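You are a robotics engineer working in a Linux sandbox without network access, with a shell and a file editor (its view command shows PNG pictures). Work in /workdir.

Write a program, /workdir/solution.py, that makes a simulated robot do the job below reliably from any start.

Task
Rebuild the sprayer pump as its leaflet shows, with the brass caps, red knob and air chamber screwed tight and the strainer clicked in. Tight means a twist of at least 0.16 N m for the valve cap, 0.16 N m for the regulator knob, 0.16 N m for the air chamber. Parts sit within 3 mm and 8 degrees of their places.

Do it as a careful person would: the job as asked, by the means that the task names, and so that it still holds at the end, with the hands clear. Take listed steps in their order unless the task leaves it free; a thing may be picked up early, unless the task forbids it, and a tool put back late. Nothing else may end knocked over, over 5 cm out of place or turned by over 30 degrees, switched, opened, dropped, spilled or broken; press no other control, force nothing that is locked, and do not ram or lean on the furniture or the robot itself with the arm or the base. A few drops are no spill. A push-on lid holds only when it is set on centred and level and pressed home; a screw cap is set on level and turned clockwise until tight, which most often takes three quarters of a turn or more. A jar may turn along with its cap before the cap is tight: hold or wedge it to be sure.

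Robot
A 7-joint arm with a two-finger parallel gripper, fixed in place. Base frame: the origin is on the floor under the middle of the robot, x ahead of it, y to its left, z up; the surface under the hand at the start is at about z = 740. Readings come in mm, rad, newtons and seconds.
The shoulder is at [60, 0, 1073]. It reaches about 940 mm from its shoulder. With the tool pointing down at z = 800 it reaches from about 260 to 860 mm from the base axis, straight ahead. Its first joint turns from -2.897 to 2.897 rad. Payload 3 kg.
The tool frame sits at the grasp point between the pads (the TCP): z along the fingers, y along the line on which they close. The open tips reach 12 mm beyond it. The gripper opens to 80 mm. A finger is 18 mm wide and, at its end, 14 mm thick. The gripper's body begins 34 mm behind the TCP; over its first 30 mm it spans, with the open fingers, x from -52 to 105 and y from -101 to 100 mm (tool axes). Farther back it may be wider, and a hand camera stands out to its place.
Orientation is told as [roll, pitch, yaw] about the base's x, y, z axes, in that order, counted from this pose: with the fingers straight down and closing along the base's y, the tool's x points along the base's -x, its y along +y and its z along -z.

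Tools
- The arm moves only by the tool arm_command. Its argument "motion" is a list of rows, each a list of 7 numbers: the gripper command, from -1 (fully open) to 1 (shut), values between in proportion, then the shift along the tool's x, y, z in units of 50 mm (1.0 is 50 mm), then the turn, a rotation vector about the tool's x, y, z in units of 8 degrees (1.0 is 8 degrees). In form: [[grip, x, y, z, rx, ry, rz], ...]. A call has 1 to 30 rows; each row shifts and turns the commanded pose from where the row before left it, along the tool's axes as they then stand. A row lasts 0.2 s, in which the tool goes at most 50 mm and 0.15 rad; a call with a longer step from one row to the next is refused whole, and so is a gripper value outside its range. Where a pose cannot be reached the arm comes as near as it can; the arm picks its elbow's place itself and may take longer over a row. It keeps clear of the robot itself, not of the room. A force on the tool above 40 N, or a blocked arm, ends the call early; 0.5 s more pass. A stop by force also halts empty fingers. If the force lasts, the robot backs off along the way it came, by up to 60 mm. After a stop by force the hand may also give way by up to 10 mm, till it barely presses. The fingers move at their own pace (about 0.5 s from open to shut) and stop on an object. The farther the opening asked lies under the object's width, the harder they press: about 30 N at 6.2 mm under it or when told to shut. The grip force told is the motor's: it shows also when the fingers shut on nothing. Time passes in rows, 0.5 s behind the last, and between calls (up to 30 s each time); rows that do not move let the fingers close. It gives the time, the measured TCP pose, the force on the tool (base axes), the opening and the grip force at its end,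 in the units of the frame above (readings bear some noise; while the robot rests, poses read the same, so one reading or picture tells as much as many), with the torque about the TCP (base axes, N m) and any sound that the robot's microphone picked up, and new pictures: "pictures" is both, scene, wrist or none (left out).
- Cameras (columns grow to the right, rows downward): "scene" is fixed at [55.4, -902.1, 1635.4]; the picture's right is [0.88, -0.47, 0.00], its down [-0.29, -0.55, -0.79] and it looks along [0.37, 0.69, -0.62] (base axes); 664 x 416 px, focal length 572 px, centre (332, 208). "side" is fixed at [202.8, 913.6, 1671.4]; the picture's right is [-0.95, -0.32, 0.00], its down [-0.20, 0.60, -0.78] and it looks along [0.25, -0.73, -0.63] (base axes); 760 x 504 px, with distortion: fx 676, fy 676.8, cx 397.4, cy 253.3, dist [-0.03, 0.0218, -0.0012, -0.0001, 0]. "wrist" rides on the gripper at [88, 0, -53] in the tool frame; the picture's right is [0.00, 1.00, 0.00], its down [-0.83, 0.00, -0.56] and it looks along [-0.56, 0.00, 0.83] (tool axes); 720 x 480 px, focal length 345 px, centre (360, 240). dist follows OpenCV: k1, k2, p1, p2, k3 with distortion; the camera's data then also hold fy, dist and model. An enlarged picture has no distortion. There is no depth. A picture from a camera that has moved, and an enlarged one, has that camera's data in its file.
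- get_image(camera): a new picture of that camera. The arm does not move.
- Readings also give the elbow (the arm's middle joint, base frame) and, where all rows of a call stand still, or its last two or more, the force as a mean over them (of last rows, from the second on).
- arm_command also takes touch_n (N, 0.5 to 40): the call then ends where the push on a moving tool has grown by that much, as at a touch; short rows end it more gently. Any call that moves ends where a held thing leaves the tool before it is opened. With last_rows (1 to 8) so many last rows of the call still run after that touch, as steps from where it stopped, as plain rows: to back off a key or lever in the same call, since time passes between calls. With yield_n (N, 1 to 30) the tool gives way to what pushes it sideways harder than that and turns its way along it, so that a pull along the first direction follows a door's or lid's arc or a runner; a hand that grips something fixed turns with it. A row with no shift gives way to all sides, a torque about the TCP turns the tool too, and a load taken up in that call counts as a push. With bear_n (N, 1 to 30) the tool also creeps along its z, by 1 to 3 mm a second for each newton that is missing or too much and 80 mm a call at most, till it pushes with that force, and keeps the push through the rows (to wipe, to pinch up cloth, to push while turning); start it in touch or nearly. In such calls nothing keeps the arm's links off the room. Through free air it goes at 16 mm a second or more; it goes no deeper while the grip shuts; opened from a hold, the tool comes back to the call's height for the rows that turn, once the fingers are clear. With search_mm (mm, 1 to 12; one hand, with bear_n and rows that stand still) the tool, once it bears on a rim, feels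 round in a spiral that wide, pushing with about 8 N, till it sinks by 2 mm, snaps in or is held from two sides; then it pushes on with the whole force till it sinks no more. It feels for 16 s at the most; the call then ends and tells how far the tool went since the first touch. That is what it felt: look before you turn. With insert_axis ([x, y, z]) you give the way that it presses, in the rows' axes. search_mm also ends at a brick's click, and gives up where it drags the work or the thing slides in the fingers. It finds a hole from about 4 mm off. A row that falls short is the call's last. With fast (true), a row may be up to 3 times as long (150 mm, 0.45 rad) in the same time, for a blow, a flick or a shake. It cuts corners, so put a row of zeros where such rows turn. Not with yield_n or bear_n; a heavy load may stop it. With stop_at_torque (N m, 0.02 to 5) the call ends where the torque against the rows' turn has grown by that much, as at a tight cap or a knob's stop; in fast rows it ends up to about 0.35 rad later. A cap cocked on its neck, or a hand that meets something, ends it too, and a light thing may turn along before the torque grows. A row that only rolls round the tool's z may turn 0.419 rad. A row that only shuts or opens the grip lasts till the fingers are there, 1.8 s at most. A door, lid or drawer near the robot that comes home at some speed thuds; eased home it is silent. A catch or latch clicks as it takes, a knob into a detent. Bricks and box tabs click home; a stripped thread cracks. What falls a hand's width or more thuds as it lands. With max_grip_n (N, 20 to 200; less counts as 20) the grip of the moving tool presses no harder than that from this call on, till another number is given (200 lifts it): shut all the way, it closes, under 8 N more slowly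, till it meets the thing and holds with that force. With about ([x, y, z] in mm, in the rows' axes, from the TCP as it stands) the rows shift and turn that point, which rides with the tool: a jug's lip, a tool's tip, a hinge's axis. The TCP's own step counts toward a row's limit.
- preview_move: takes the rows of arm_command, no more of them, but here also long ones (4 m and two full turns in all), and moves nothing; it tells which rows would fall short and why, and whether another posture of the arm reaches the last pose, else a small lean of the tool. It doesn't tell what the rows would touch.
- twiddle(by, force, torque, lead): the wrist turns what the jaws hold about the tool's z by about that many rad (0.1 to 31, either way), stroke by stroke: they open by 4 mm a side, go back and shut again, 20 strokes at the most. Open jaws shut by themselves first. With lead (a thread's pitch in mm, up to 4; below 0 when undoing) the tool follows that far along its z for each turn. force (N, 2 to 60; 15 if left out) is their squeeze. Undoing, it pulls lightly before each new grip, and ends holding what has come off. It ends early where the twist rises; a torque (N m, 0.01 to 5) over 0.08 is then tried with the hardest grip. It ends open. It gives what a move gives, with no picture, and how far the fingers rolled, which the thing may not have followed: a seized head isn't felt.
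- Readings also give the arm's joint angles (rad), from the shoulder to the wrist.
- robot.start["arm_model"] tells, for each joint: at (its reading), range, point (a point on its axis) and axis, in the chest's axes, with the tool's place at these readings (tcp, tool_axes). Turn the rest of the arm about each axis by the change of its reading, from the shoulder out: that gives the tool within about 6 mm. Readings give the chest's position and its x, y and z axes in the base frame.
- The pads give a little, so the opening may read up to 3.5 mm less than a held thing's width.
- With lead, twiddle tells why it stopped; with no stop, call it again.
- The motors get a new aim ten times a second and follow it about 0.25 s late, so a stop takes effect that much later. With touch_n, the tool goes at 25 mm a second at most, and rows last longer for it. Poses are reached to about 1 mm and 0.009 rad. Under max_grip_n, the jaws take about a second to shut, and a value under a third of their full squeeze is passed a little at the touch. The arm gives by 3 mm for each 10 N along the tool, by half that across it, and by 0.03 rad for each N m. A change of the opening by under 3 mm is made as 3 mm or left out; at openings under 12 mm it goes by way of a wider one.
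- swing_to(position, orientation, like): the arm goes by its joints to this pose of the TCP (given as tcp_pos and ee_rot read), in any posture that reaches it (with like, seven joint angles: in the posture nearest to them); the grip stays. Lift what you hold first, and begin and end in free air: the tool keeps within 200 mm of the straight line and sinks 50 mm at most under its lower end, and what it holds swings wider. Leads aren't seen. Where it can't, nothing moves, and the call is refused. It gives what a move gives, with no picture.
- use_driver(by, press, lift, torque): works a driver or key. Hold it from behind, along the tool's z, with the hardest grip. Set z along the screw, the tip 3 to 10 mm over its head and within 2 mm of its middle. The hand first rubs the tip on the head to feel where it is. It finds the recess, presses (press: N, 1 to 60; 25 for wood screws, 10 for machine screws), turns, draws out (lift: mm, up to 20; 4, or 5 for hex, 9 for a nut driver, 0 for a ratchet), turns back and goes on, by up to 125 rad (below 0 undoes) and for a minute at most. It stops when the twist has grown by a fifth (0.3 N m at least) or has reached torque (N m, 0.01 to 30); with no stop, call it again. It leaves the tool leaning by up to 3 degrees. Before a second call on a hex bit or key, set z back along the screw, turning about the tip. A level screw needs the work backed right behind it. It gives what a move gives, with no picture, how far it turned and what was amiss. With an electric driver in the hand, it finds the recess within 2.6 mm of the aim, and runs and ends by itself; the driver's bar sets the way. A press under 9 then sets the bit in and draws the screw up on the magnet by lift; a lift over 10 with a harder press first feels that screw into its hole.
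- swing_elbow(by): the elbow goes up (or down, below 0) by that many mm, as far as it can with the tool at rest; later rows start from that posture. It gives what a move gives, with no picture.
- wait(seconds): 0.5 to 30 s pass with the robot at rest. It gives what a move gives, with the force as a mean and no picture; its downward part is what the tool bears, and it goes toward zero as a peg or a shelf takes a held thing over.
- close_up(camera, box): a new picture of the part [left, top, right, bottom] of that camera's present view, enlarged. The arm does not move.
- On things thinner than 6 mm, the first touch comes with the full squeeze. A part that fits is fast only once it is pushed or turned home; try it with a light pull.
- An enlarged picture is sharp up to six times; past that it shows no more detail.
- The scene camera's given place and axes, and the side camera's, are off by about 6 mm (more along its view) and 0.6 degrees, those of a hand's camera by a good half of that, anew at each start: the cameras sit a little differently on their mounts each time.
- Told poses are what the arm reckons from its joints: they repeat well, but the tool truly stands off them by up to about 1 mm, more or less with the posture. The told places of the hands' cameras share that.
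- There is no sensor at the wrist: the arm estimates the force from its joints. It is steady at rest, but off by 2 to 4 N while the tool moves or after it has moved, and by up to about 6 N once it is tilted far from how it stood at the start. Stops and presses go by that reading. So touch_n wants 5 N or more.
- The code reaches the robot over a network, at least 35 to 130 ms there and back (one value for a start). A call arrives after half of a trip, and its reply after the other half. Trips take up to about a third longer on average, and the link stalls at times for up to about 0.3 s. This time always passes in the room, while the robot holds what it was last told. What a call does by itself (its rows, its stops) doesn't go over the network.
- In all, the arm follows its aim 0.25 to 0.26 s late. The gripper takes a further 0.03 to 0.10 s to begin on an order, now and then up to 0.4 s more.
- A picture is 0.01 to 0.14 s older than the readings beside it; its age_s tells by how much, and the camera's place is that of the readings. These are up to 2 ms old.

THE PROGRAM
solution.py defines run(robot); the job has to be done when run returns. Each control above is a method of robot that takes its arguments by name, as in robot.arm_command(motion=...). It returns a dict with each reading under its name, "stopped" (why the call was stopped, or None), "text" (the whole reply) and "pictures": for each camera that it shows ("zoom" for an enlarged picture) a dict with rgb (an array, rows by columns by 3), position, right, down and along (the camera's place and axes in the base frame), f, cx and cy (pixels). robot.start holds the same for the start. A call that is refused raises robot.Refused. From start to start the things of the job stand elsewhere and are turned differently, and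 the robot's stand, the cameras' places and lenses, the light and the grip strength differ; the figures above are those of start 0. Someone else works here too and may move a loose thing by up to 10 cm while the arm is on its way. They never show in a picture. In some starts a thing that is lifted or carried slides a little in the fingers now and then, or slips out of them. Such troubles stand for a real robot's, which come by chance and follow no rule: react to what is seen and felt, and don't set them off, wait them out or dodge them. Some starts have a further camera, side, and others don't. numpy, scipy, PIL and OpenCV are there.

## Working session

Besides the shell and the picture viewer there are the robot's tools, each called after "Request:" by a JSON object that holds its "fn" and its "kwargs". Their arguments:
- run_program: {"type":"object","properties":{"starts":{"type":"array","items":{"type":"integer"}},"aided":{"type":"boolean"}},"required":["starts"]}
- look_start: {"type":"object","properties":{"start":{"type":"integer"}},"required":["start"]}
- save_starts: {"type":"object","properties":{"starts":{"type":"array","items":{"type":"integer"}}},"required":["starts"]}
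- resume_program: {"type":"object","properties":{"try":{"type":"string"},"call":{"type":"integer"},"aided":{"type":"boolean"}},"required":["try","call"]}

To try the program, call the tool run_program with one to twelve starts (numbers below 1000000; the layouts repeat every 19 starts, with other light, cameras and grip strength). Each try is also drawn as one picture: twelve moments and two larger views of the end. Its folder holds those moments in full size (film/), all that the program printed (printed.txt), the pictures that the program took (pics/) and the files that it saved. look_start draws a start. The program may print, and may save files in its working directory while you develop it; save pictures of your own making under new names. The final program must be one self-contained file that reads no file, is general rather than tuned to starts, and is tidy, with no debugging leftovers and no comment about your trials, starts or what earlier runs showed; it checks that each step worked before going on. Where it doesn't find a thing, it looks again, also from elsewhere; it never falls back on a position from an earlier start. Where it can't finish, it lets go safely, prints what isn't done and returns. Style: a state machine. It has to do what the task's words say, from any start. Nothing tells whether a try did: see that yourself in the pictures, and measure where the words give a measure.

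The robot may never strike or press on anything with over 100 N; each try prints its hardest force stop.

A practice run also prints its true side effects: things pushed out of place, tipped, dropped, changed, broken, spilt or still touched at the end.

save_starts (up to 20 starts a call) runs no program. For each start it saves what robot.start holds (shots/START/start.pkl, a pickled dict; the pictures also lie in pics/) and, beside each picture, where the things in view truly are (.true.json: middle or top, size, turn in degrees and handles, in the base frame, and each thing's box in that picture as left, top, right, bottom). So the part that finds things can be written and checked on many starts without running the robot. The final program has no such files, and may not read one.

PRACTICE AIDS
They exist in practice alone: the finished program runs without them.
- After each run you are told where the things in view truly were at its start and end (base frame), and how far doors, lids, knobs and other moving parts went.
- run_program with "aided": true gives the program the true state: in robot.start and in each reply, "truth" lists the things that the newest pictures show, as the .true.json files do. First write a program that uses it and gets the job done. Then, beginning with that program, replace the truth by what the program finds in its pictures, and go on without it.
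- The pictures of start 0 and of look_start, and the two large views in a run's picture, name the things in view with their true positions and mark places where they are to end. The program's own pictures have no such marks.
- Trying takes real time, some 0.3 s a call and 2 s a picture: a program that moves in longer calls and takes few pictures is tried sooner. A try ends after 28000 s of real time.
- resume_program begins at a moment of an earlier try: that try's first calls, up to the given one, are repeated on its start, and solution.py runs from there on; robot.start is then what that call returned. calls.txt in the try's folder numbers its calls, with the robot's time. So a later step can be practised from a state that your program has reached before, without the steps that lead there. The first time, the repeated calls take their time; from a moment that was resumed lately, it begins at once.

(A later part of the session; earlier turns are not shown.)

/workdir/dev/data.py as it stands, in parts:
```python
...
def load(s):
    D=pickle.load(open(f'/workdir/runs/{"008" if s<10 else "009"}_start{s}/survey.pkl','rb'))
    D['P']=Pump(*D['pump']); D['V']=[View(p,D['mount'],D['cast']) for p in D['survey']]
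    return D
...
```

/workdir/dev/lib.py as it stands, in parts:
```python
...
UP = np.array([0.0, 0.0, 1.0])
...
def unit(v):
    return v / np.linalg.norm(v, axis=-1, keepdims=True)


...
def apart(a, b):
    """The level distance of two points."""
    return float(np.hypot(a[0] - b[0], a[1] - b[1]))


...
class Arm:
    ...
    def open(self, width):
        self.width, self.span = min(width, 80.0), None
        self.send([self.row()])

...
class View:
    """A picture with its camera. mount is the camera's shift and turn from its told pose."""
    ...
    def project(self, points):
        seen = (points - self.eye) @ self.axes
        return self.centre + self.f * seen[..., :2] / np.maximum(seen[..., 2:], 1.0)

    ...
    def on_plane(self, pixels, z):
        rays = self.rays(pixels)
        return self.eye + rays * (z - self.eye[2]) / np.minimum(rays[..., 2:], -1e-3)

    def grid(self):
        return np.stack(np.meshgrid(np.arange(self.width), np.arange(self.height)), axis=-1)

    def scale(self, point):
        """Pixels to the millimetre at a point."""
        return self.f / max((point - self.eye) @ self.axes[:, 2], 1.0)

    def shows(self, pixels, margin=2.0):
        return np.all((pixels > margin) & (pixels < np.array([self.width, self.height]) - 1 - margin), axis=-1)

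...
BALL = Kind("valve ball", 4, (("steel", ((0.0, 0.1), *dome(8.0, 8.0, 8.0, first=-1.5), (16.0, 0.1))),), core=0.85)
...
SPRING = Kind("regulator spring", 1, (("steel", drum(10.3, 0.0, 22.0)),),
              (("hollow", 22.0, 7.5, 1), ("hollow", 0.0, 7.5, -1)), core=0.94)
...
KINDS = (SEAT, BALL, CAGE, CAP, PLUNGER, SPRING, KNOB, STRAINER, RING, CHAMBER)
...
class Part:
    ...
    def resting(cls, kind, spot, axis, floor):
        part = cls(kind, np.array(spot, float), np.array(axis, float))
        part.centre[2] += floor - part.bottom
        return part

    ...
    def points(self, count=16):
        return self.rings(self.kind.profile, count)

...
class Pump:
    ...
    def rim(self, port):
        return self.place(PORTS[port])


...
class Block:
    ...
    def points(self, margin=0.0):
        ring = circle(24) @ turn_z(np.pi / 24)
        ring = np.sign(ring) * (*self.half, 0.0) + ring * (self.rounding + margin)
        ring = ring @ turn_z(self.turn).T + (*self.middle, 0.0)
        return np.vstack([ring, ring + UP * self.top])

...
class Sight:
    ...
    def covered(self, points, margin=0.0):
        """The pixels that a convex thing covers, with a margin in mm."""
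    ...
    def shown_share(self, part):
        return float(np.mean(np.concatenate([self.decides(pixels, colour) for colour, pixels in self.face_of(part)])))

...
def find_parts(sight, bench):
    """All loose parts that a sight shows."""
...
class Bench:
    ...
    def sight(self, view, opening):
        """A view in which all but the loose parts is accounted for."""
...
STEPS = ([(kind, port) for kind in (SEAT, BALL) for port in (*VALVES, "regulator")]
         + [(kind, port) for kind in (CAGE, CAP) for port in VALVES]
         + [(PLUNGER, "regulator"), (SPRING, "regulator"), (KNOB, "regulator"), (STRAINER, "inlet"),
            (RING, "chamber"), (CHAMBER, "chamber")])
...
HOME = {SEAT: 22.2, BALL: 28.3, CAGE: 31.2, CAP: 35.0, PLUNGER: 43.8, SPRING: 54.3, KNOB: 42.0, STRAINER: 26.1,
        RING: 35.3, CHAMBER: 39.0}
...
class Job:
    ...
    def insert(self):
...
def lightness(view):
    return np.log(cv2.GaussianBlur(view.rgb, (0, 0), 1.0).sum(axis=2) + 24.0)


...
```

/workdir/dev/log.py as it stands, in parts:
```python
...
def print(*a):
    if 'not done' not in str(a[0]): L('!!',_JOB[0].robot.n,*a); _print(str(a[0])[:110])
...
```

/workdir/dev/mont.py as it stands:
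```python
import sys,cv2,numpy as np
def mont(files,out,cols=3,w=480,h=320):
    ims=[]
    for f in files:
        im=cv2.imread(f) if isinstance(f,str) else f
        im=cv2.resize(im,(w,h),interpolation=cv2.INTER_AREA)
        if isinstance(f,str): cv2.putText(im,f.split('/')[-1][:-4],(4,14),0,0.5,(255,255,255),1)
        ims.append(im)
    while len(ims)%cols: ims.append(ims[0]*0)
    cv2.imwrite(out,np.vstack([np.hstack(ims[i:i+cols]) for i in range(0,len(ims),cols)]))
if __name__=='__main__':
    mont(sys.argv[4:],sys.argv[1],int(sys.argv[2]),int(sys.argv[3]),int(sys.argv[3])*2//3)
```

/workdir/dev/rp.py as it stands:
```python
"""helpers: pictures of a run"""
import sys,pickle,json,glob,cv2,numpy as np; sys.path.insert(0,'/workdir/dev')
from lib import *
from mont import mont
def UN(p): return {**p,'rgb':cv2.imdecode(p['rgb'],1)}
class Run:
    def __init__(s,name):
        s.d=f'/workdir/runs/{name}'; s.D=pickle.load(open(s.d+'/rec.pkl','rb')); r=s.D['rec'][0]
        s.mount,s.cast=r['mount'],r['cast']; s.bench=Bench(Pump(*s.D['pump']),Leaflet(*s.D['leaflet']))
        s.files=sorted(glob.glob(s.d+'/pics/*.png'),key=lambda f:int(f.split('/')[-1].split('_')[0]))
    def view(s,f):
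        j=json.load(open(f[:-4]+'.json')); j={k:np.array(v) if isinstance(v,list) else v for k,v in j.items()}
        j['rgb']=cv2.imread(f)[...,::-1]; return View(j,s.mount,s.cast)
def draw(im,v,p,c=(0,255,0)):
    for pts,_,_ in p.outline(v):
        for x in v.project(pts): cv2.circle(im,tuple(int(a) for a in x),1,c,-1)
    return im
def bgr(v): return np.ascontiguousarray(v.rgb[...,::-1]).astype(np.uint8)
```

View /workdir/dev/m.png

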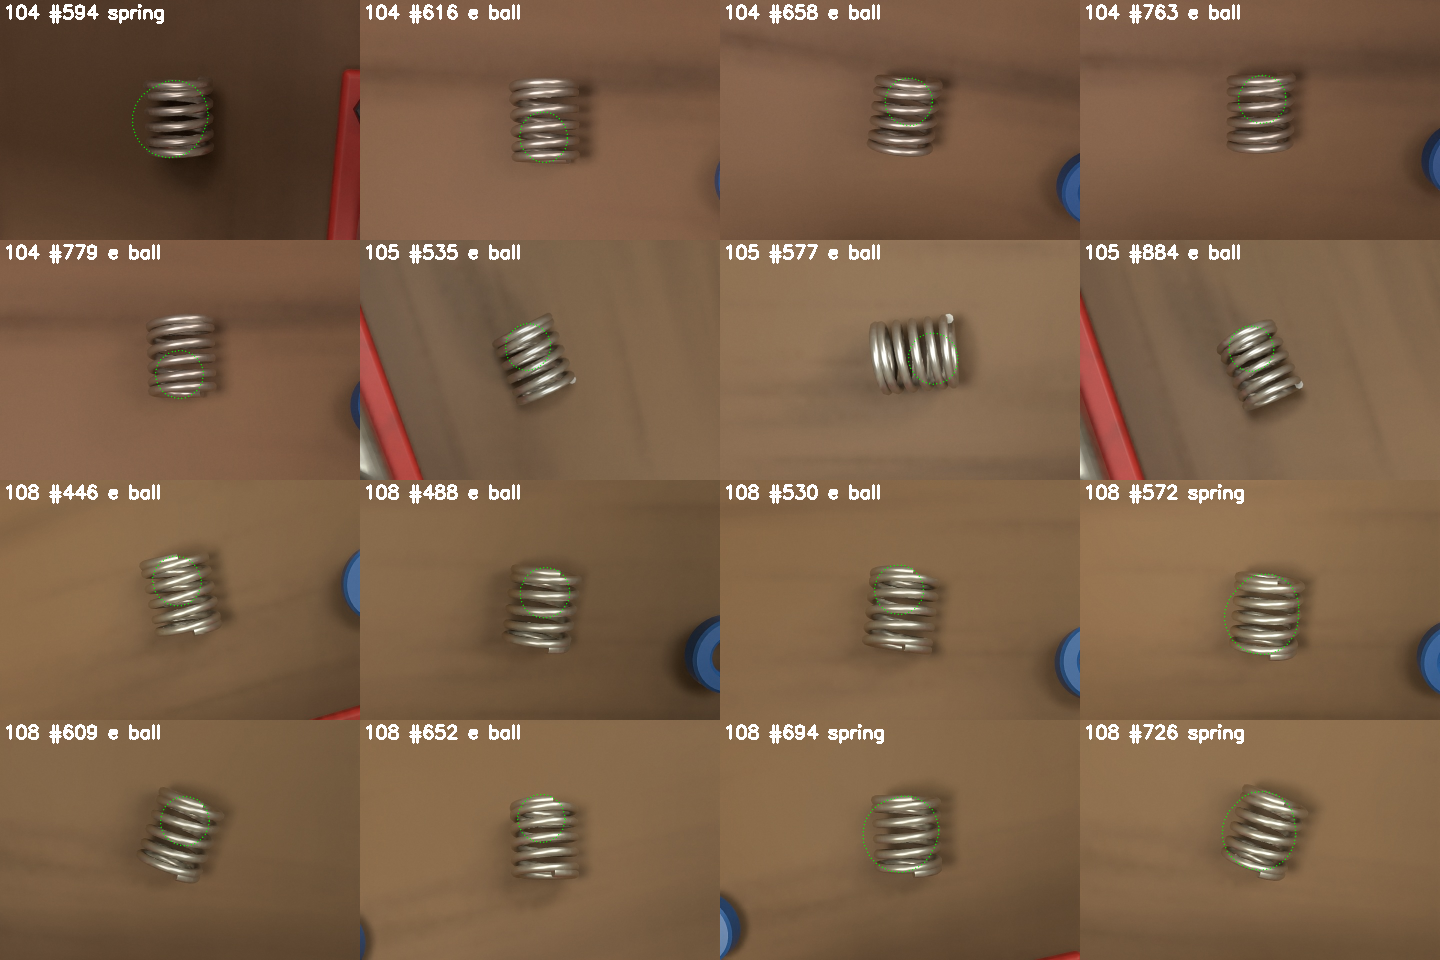

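```bash
cd /workdir && cat > dev/t55.py <<'E'
import sys; sys.path.insert(0,'dev')
from rp import *
from collections import defaultdict
from multiprocessing import Pool
def ratio(part,view):
    light, spots = lightness(view), view.on_plane(view.grid(), part.bottom + 18.0)[..., :2]
    inside = np.linalg.norm(spots - part.centre[:2], axis=-1) < 9.0
    slopes = sum(np.gradient(light, axis=i)[inside, None] * unit(np.gradient(spots, axis=i)[inside]) for i in (0, 1))
    s, axes = np.linalg.eigh(np.cov(slopes.T)); return s[1]/s[0], np.sqrt(s[1])*view.scale(part.centre)
def one(f):
    out=[]
    try: D=pickle.load(open(f,'rb'))
    except Exception: return out
    for x in D['rec']:
        if x['what']=='exam' and x['kind'].split()[-1] in ('spring','ball','cage'):
            k=[k for k in KINDS if k.name==x['kind']][0]; t=x['truth']
            v=View(UN(x['pic']),x['mount'],x['cast'])
            out.append(((k.name, 'none' if not t else 'any' if k is BALL else 'lying' if 45<t['tilt']<135 else 'up'),ratio(Part(k,x['centre'],x['axis']),v)))
    return out
G=defaultdict(list)
with Pool(4) as p:
    for o in p.map(one,sorted(glob.glob('runs/*/rec.pkl'))):
        for k,r in o: G[k].append(r)
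for k,r in G.items(): print(k,len(r),np.percentile(r,(0,10,50,90,100),axis=0).T.round(2).tolist())
E
nproc; timeout 550 python dev/t55.py
```

```text
2multiprocessing.pool.RemoteTraceback: 
"""
Traceback (most recent call last):
  File "/workdir/dev/t55.py", line 17, in one
    v=View(UN(x['pic']),x['mount'],x['cast'])
           ~~^^^^^^^^^^
  File "/workdir/dev/rp.py", line 5, in UN
    def UN(p): return {**p,'rgb':cv2.imdecode(p['rgb'],1)}
                                 ~~~~~~~~~~~~^^^^^^^^^^^^
cv2.error: OpenCV(4.12.0) /io/opencv/modules/imgcodecs/src/loadsave.cpp:1268: error: (-215:Assertion failed) buf.checkVector(1, CV_8U) > 0 in function 'imdecode_'

"""

The above exception was the direct cause of the following exception:

Traceback (most recent call last):
  File "/workdir/dev/t55.py", line 22, in <module>
    for o in p.map(one,sorted(glob.glob('runs/*/rec.pkl'))):
             ~~~~~^^^^^^^^^^^^^^^^^^^^^^^^^^^^^^^^^^^^^^^^^
cv2.error: OpenCV(4.12.0) /io/opencv/modules/imgcodecs/src/loadsave.cpp:1268: error: (-215:Assertion failed) buf.checkVector(1, CV_8U) > 0 in function 'imdecode_'
```

```bash
cd /workdir && ls runs/068_start104/pics | wc -l; ls runs/068_start104/pics | tail -4; cat > dev/t56.py <<'E'
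# how a lying spring shows in wide and close views when only the last five kinds are left
import sys; sys.path.insert(0,'dev')
from rp import *
from multiprocessing import Pool
def one(a):
    s,c=a; c=np.array(c,float); r=Run(f'068_start{s}'); b=r.bench; b.upset={SPRING}
    b.fitted=[Part.resting(k,b.pump.rim(p),UP,b.pump.origin[2]+HOME[k]) for k,p in STEPS[:15]]; out=[]
    for f in r.files[-int(sys.argv[1]):]:
        v=r.view(f)
        if not v.shows(v.project(c),25): continue
        S=b.sight(v,80.0)
        if S.shown_share(Part(SPRING,c,UP))<0.9: continue
        S.hidden|=~S.covered(Part(SPRING,c,UP).points(),20)
        P=[p for p in find_parts(S,b) if apart(p.centre,c)<15]
        out.append(f"{v.scale(c):.1f}:"+(f"{P[0].kind.name[-4:]}{'L' if P[0].lying else 'U'}{P[0].match:.2f}" if P else '-'))
    return f'{s} '+' '.join(out)
with Pool(3) as p: print('\n'.join(p.map(one,[(104,(504,-15,750)),(105,(557,12,750)),(108,(432,-348,750))])))
E
timeout 550 python dev/t56.py 70
```

```text
522
996_wrist.json
996_wrist.png
998_wrist.json
998_wrist.png
104 1.3:ringL0.33 1.2:ringL0.57 1.2:ringL0.60 1.5:ringL0.51 0.9:ringL0.67 0.9:ringL0.58 1.4:ringL0.55 1.4:ringU0.51 1.3:ringL0.49 1.2:ringL0.55 1.2:ringL0.63 1.5:ringL0.58 0.9:ringL0.65 0.9:ringL0.55 1.4:ringL0.55 1.4:ringL0.56 1.3:ringL0.48 1.2:ringL0.47 1.2:ringL0.65 1.5:ringL0.55 0.9:ringL0.69 0.9:ringL0.62 1.4:ringL0.54 1.4:ringL0.56 1.3:ringL0.45 1.2:ringL0.57 1.2:ringL0.60
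105 0.9:ringL0.47 0.9:ringL0.57 0.9:ringU0.68 1.4:ringL0.57 1.4:ringL0.62 1.2:ringU0.41 1.5:ringL0.63 0.9:ringL0.59 0.9:ringL0.57 0.9:ringL0.74 1.4:ringL0.59 1.4:ringL0.58 1.2:ringL0.60 1.5:ringL0.58 0.9:ringL0.49 0.9:ringL0.53 0.9:ringL0.73 1.4:ringL0.56 1.4:ringL0.58 1.2:ringL0.63 1.5:ringL0.64 0.9:ringL0.49 0.9:ringU0.55 0.9:ringL0.76 1.9:ringU0.38 6.6:-
108 7.0:ringU0.42 9.0:ringL0.69 9.5:ringU0.59 1.8:ringL0.54 7.1:ringU0.38 8.9:ringL0.46 9.6:ringL0.36 1.9:ringL0.54 7.1:ringU0.37 0.9:ringL0.65 0.9:ringL0.78 0.9:ringL0.62 1.4:ringL0.61 1.4:ringL0.56 1.2:ringL0.37 1.1:ringL0.73 1.5:ringL0.59 0.9:ringL0.63 0.9:ringL0.67 0.9:ringL0.76 1.4:ringL0.66 1.4:ringL0.55 1.2:ringL0.42 1.1:ringL0.68 1.5:ringL0.62 0.9:ringL0.67 0.9:ringL0.78 0.9:ringL0.72 1.4:ringL0.69 1.4:ringL0.58 1.2:ringL0.44 1.2:ringL0.75
```

```bash
cd /workdir && wc -l src/* && cat src/70_job.py
```

```text
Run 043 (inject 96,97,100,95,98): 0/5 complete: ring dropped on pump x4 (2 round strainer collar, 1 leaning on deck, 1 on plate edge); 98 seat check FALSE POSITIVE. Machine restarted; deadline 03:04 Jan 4
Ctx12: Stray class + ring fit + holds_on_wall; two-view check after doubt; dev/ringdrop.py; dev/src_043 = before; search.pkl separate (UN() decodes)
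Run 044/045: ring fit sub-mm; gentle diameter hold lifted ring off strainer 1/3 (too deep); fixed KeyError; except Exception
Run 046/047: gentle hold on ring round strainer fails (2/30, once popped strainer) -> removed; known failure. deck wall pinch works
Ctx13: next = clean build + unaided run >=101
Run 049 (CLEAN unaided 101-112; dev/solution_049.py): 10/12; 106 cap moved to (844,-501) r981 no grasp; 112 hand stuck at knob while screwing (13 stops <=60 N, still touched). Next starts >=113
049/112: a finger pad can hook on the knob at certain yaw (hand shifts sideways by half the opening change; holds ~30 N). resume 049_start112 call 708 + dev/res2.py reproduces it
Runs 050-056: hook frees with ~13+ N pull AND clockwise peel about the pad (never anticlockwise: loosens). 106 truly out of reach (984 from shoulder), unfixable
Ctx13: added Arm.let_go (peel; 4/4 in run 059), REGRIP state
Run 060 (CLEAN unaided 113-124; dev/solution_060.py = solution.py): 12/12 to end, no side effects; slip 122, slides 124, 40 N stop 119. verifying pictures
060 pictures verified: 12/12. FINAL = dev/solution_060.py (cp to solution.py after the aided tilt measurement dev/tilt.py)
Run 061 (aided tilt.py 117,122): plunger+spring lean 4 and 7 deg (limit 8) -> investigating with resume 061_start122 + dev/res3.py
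    96 src/10_core.py
   258 src/20_arm.py
    82 src/30_view.py
   142 src/35_parts.py
   123 src/40_pump.py
   329 src/45_station.py
   145 src/50_bench.py
   106 src/55_stray.py
   370 src/60_plan.py
   796 src/70_job.py
  2447 total

# ------------------------------------------------------------------------------------- the job

VALVES = ("valve 1", "valve 2", "valve 3")
STEPS = ([(kind, port) for kind in (SEAT, BALL) for port in (*VALVES, "regulator")]
         + [(kind, port) for kind in (CAGE, CAP) for port in VALVES]
         + [(PLUNGER, "regulator"), (SPRING, "regulator"), (KNOB, "regulator"), (STRAINER, "inlet"),
            (RING, "chamber"), (CHAMBER, "chamber")])
# The height of each kind's foot over the table once it is fitted.
HOME = {SEAT: 22.2, BALL: 28.3, CAGE: 31.2, CAP: 35.0, PLUNGER: 43.8, SPRING: 54.3, KNOB: 42.0, STRAINER: 26.1,
        RING: 35.3, CHAMBER: 39.0}
# The height of the foot at which the hand stops, for the kinds that are then turned or pressed home.
SET_ON = {CAP: 40.0, KNOB: 48.0, CHAMBER: 44.3, STRAINER: 27.3}
SCREWED = (CAP, KNOB, CHAMBER)
DROPPED = (SEAT, BALL, CAGE, RING)      # these are let go with the fingertips on the port's rim
# What a sunken part shows once it is home: circles that have or lack a colour.
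# Each is (colour, least likeness, height, radius, whether it has the colour).
MARKS = {SEAT: (("blue", 0.0, 9.0, 8.5, True), ("blue", 0.3, 9.0, 13.5, False), ("blue", 0.7, 4.5, 2.0, False)),
         BALL: (("blue", 0.0, 2.9, 6.7, False),),
         RING: (("black", -0.95, 3.0, 17.5, True), ("black", 0.0, 11.7, 13.0, False))}
SEATED = 2.0            # a held part that stays higher than this over its place has met something
LEANS = (0.075, 0.125)  # the lean of the plunger and spring that is aimed for, and the most that will do
LEAD = 2.0              # the pitch of the threads
STROKE = (-1.5, 1.0)    # the last joint's angles between which the hand turns a part, well clear of its ends
STROKES = 14            # far more than any of the threads takes
TWIST = 0.3             # N m; what the threads are tightened to
LEAST_TWIST = 0.2       # N m; what they must then be felt to bear
BOUNCE = 220.0          # a part that is lost nearer than this to the pump's middle may have come to lie on it
PATIENCE = 16           # setbacks in one step before the job is given up
# Camera places (pump's frame), yaws and pitches.
PORT_VIEWS = (((-70.0, 0.0, 200.0), 0.0, 0.0), ((20.0, -75.0, 240.0), 1.5, 0.5), ((-10.0, 0.0, 290.0), 0.0, 0.3),
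              ((20.0, 75.0, 240.0), -1.5, 0.5))
TABLE_VIEWS = ([((-5.0, y, 330.0), 0.0, 0.0) for y in (300.0, 20.0, -270.0)]
               + [((-200.0, y, 380.0), 0.0, 0.38) for y in (-270.0, 20.0, 300.0)])
FURTHER_VIEWS = ([((x, y, 260.0), 1.57, 0.45) for x, y in (
    (-120.0, 330.0), (60.0, 330.0), (60.0, 130.0), (-120.0, 130.0),
    (-120.0, -90.0), (60.0, -90.0), (60.0, -330.0), (-120.0, -330.0))]
    + [((-290.0, y, 300.0), 0.0, 0.58) for y in (-400.0, -130.0, 150.0)])


class State(Enum):
    FIND_PUMP = auto()      # locates the pump and calibrates the hand camera on its ports
    SURVEY = auto()         # looks the table over for the loose parts
    CHOOSE = auto()         # picks out the part to take next
    EXAMINE = auto()        # measures it from close by
    PICK = auto()           # takes it
    PUT_DOWN = auto()       # stands it up, or puts it where it is easier to get at
< truncated lines 140-580 >
... 22.0)
            shares = mark_shares(part, rim, view)
            self.note(f"check {np.round(shares, 2)} {port_share(part, rim, view):.2f}", view)
            passes += min(shares) > 0.7
            if passes == (2 if turn or self.setbacks else 1):
                return 0.0
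        return rim[2] - part.bottom if part.kind is not BALL and port_share(part, rim, view) > 0.08 else -np.inf

    def feel_for_top(self, part):
        """By how much the top of a part that stands out of its port is too high."""
        arm, top = self.arm, part.at(part.kind.height)
        rim = self.bench.pump.rim(self.todo[0][1])
        if apart(arm.pos, top) > 10.0 or abs(arm.aim[4]) > 0.1:
            self.over_port(top[2] - rim[2] + 25.0, bearing(top), arm.opening)
        arm.width = 0.0
        arm.follow(make_pose(at_height(top, arm.aim[2]), arm.aim[3]), rest=3)
        high = arm.land(top[2] + TIP - 5.0, 6.0) - TIP - top[2]
        self.note(f"touch {high:.1f}")
        arm.rise(15.0)
        arm.anchor()
        return high

    def straighten(self):
        """The plunger tips over on the ball till it meets the bore, unless it is slid up to the bore on that side."""
        arm, plunger = self.arm, self.fitted_part((PLUNGER, "regulator"))
        self.look_at(plunger.at(PLUNGER.height), 130.0)
        view = self.zoom(plunger.points(), 9.0)
        self.note("lean", view)
        lean, side = lean_of(plunger, self.bench.pump.rim("regulator"), view)
        if lean < np.interp(self.setbacks, (2.0, 8.0), LEANS):
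            return self.tick_off()
        self.setbacks += 1
        self.part = self.fitted_part()
        self.grasp = self.planner.at_port(self.part, side)
        if self.grasp is None:
            raise Trouble("there is no room for the fingers round the spring")
        self.come_over()
        self.straddle()
        if not arm.close(self.grasp.span):
            raise Trouble("the fingers hold no spring")
        arm.land(self.grasp.pose[2] - 3.5, 6.0)     # pressed down, the spring levels the plunger and takes it along
        arm.follow(arm.aim + (*side * 3.5, 0.0, 0.0), step=1.0, rest=1)
        arm.ease_off()
        arm.open(self.grasp.opening)
        arm.rise(25.0)
        arm.anchor()
        return State.STRAIGHTEN

    def nudge(self):
        """Centres the ring between the fingers, from two sides, or presses a seat in with them shut."""
        arm, heading = self.arm, self.bench.pump.heading
        if self.part.kind is RING:
            for yaw in (heading - np.pi / 4, heading + np.pi / 4):
                rim = self.over_port(12.0, yaw, 54.0)
                arm.land(rim[2] + TIP - 7.0)
                arm.open(2.0 * RING.radius - 1.0)
                arm.open(50.0)
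                arm.rise(20.0)
        else:
            rim = self.over_port(16.0, heading + 0.8 * (self.setbacks % 3.0 - 1.0), 0.0)
            arm.land(rim[2] + TIP - 1.0, 14.0)
            self.note("poked")
            arm.rise(rim[2] + TIP + 15.0 - arm.aim[2], step=5.0)
            arm.anchor()
        return State.CHECK

    def regrip(self):
        """A part that is well down its thread is turned on; any other is taken off."""
        part = self.part
        self.grasp = self.planner.at_port(part)
        if self.grasp is None:
            return self.lose(part.centre)
        self.come_over()
        self.straddle()
        threaded = part.kind in SCREWED and part.bottom < self.fitted_part().bottom + 3.5
        return State.SCREW if threaded and self.setbacks < 6.0 else State.TAKE_OFF

    def take_off(self):
        arm, part = self.arm, self.part
        if part.kind in SCREWED:
            for _ in range(2):
                if arm.twiddle(by=-31.0, force=30.0, lead=-LEAD):
                    break
            part.centre[2] += arm.pos[2] - self.grasp.pose[2]
        self.lift()
        self.at_port = False
        arm.rise(25.0)
        arm.aim[4] = 0.0
        arm.anchor()
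        return State.PUT_DOWN

    # ---- setbacks and the end

    def lose(self, spot):
        """Notes where the part was last known to be; gives the state in which to look for it."""
        self.lost_at, self.at_port = spot, False
        self.bench.upset.add(self.part.kind)
        return State.SEARCH if self.setbacks > 3.0 and apart(spot, self.bench.pump.origin) < BOUNCE else State.SURVEY

    def search(self):
        bench, kind, views, self.lost_at = self.bench, self.part.kind, [], None
        for pose, _ in self.first_looks:
            self.travel(pose, 80.0)
            views.append(self.picture())
        stray = Stray(kind, [view for _, view in self.first_looks], views, bench)
        cloud = stray.cloud()
        self.note("search", (views, cloud))
        if cloud is None and self.part in bench.loose and self.part.match > 0.6:
            cloud = self.part.points(48)
        if cloud is None:
            return State.SURVEY
        if kind is RING:
            self.part = stray.ring(cloud.mean(axis=0))
            self.note("ringfit")
            if apart(self.part.centre, self.fitted_part().centre) < 9.0:
                return State.NUDGE
            cloud, holds = self.part.rings([(2.0, 15.7), (2.0, 19.7)], 72), holds_on_ring(self.part)
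        else:
            self.part = Part.resting(kind, cloud.mean(axis=0), UP, np.percentile(cloud[:, 2], 10.0))
            holds = holds_across(kind, cloud)
        bench.swap([part for part in bench.loose
                    if part not in bench.others(kind) and apart(part.centre, self.part.centre) < kind.radius + 6.0])
        self.planner.thorough = True
        self.grasp = self.planner.fishing(cloud, holds, self.tried)
        self.note("plan")
        x, y, _ = bench.pump.local(self.part.centre)
        if kind is SEAT and abs(x) < 28.0 and abs(y) < 46.0:
            return State.DRAG
        if kind is not RING and abs(x) < 22.0 and 12.0 < abs(y) < 38.0 and (self.grasp is None or len(self.tried) % 2):
            return State.SHOVE
        return State.SURVEY if self.grasp is None else State.RESCUE

    def drag(self):
        """Draws a seat that has sunk among the pipes to where the fingers get round it."""
        arm, pump = self.arm, self.bench.pump
        goal = pump.place((0.0, np.copysign(58.0, pump.local(self.part.centre)[1]), 0.0))
        stance = self.planner.dragging(self.part, goal)
        if stance is None:
            raise Trouble("there is no room for the fingertips on the seat")
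        self.setbacks += 1
        self.travel(raised(stance.pose, 45.0), 0.0)
        arm.land(stance.pose[2] - 5.0, 7.0)
        self.note("on top")
        arm.send(arm.rows_through([make_pose(at_height(goal, arm.aim[2]), arm.aim[3])], 2.0), bear_n=7.0)
        self.note("dragged")
        arm.take_stock()
        arm.rise(45.0)
        arm.anchor()
        return State.SEARCH

    def shove(self):
        """Pushes a part away from the cross pipe, with the shut fingertips just over that."""
        arm, pump = self.arm, self.bench.pump
        side = np.sign(pump.local(self.part.centre)[1])
        stance = self.planner.shoving(side)
        if stance is None:
            raise Trouble(f"there is no room for the fingertips behind the {self.part.kind.name}")
        self.setbacks += 1
        self.travel(raised(stance.pose, 45.0), 0.0)
        if not arm.lower(stance.pose[2], 7.0, 2.0):
            arm.send(arm.rows_through([arm.aim + (*pump.place((0.0, 34.0 * side, 0.0)) - pump.origin, 0.0, 0.0)], 1.5),
                     touch_n=10.0)
            arm.take_stock()
        self.note("shoved")
        arm.rise(45.0, step=5.0)
        arm.anchor()
        return State.SEARCH

    def rescue(self):
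        arm, grasp, kind = self.arm, self.grasp, self.part.kind
        self.tried.append(grasp.pose[3])
        self.travel(raised(grasp.pose, 45.0), grasp.opening)
        arm.land(grasp.pose[2] - 5.0, 7.0)
        arm.ease_off()
        self.held = in_hand(self.part, arm.pos, arm.axes)
        self.note(f"landed {arm.pos[2] - grasp.pose[2]:.1f} depth {TIP - self.held.centre[2]:.1f}")
        shoulders = self.held.rings([(0.7 * min(kind.height, 2.0 * kind.radius), RING_WALL * (kind is RING))])
        shoulder = shoulders[np.linalg.norm(shoulders * (3.0, 1.0, 0.0), axis=1).argmin()]
        if shoulder[2] < TIP and arm.seize():       # shutting on its very edge would wedge the fingers
            self.note("seized")
            return State.PUT_DOWN
        print(f"the fingers hold no {kind.name}")
        self.held = None
        self.setbacks += 1
        arm.open(grasp.opening)
        arm.rise(45.0)
        arm.anchor()
        return State.SEARCH if len(self.tried) % 3 else State.SURVEY

    def recover(self):
        arm = self.arm
        if not self.calibrated:
            return State.FIND_PUMP
        if self.held is not None and arm.holding():
            arm.rise(25.0)
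            arm.anchor()
            self.at_port = False
            if self.grasp.purpose is Purpose.FIT or self.setbacks > 3:
                self.grasp.purpose = Purpose.SHIFT
            return State.PUT_DOWN
        spot, lost, self.held = arm.pos, self.held is not None, None
        if lost and self.part.kind is self.todo[0][0] and apart(spot, self.fitted_part().centre) < 45.0:
            self.at_port = True
        arm.open(max(arm.opening + 6.0, 36.0 if self.at_port else 25.0))
        arm.rise(max(self.bench.pump.origin[2] + 130.0 - arm.pos[2], 10.0), step=15.0)
        arm.anchor(self.kinematics.solve(arm.aim))
        if self.at_port:
            return State.CHECK
        upset = self.part is not None and self.part.kind in self.bench.upset
        return self.lose(spot) if lost or upset else State.SURVEY

    def leave(self):
        arm = self.arm
        if arm.holding():
            arm.lower(TABLE_Z + TIP, 6.0, 3.0)
        arm.open(arm.opening + 12.0)
        arm.rise(max(TABLE_Z + 200.0 - arm.pos[2], 10.0), step=20.0)
        return State.END

    def note(self, *what):
        pass


def has_moved(part, sight):
    """Whether a sight shows that a part is no longer where it was measured."""
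    if sight.shown_share(part) < 0.4:
        return False
    seen, agree = fit_resting(part, [sight])
    shifted = apart(seen.centre, part.centre) > 2.5 or seen.axis @ part.axis < 0.99
    return sight.colour_share(part) < 0.45 or (agree > 0.5 and shifted)


def lightness(view):
    return np.log(cv2.GaussianBlur(view.rgb, (0, 0), 1.0).sum(axis=2) + 24.0)


def shows_foot(part, view):
    """Whether the end of a cage, cap or knob that is taken for its top is really its open foot."""
    radii, light = (2.0, 7.0) if part.kind is CAGE else np.arange(12.0, 16.3, 0.25), lightness(view)
    rings = np.array([sample(light, view.project(part.rings([(part.kind.height, radius)], 36))) for radius in radii])
    if part.kind is CAGE:       # its top has a dark spot in the middle
        return np.median(rings[1] - rings[0]) < 0.6
    return np.mean(np.max(rings[4:] - rings[:-4], axis=0) > 0.06) > 0.36    # the foot shows the edge of its thread


def by_pattern(part, sight, cages_left):
    """Measures a lying cage or spring anew. Their outlines are alike, and as long as wide; their patterns are not."""
    if part.kind not in (CAGE, SPRING) or not part.lying:
        return part
    light, spots = lightness(sight.view), sight.view.on_plane(sight.view.grid(), part.bottom + 18.0)[..., :2]
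    inside = np.linalg.norm(spots - part.centre[:2], axis=-1) < 9.0
    _, labels = cv2.connectedComponents((light < np.percentile(light[inside], 75.0) - 0.8).astype(np.uint8))
    for label in np.flatnonzero(np.bincount(labels[inside])[1:] > 20) + 1:
        spreads, axes = np.linalg.eigh(np.cov(spots[labels == label].T))
        width, length = np.sqrt(12.0 * spreads)
        if cages_left and 2.0 < width < 4.2 and 9.8 < length < 12.0:    # a dark window along a cage's axis
            cage, agree = fit_resting(Part.resting(CAGE, part.centre, (*axes[:, 1], 0.0), part.bottom), [sight])
            return replace(cage, match=max(part.match, agree))
    slopes = sum(np.gradient(light, axis=i)[inside, None] * unit(np.gradient(spots, axis=i)[inside]) for i in (0, 1))
    spreads, axes = np.linalg.eigh(np.cov(slopes.T))
    if part.kind is CAGE or spreads[1] < 4.0 * spreads[0]:
        return part
    steel = (sight.like["steel"] > 0.9) & (np.linalg.norm(spots - part.centre[:2], axis=-1) < 17.0)
    middle = np.median(sight.view.on_plane(sight.view.grid()[steel], part.centre[2]), axis=0)
    return replace(part, centre=middle, axis=np.append(axes[:, 1], 0.0), match=max(part.match, 0.7))  # across its coils


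def mark_shares(part, rim, view):
    """For each mark of a part that is home, how much of it a view shows, of what the port's neck leaves to be seen."""
    like, shares = likeness(view), []
    for colour, least, height, radius, wanted in MARKS[part.kind]:
        pixels = view.project(part.rings([(height, radius)], 48))
        crossing = np.linalg.norm(view.on_plane(pixels, rim[2]) - rim, axis=1)
        seen = crossing > min(NECK_RADIUS + 0.5, radius - 1.0) if part.kind is RING else crossing < BORE_RADIUS - 2.5
        shares.append(float(np.mean((sample(like[colour], pixels[seen]) > least) == wanted)))
    return shares


def port_share(part, rim, view):
    """The share of a port's mouth, or for the ring of its surroundings, that has a part's colour."""
    radii = np.arange(12.0, 22.0) if part.kind is RING else np.arange(1.0, 11.0)
    pixels = view.project(rim + np.vstack([circle(32) * radius for radius in radii]))
    return float(np.mean(sample(likeness(view)[part.kind.pieces[0][0]], pixels) > 0.5))


def find_edge(image, view, middle, radius, reach):
    """The middle of a level circle near a point, across which an image falls outward, and how clear it is, up to 1."""
    for step in (0.4, 0.1):
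        ticks = np.arange(-reach, reach + step / 2, step)
        middles = middle + np.array([[(x, y, 0.0)] for x in ticks for y in ticks])
        inner, outer = (sample(image, view.project(middles + (radius + by) * circle(48))) for by in (-0.4, 0.4))
        scores = np.tanh((inner - outer) / 0.3).mean(axis=1)
        middle, reach = middles[scores.argmax(), 0], step
    return middle, scores.max()


def lean_of(plunger, rim, view):
    """By what angle the plunger leans, and to which side, going by the end of its stem in the middle of the spring."""
    yellowness = -view.tints()[1]
    end, end_seen = find_edge(lightness(view), view, plunger.at(PLUNGER.height), 4.6, 7.0)
    neck, neck_seen = find_edge(yellowness, view, rim, 14.45, 2.4)
    face, coil = (np.median(sample(yellowness, view.project(end + radius * circle(48)))) for radius in (5.2, 9.3))
    if min(end_seen, neck_seen) < 0.45 or coil > face - 0.35:
        raise Trouble("the spring is not to be seen round the plunger")
    return (apart(end, neck) - 0.55) / (end[2] - neck[2]), unit(at_height(end - neck, 0.0) + 1e-9)


def run(robot):
    Job(robot).run()
```

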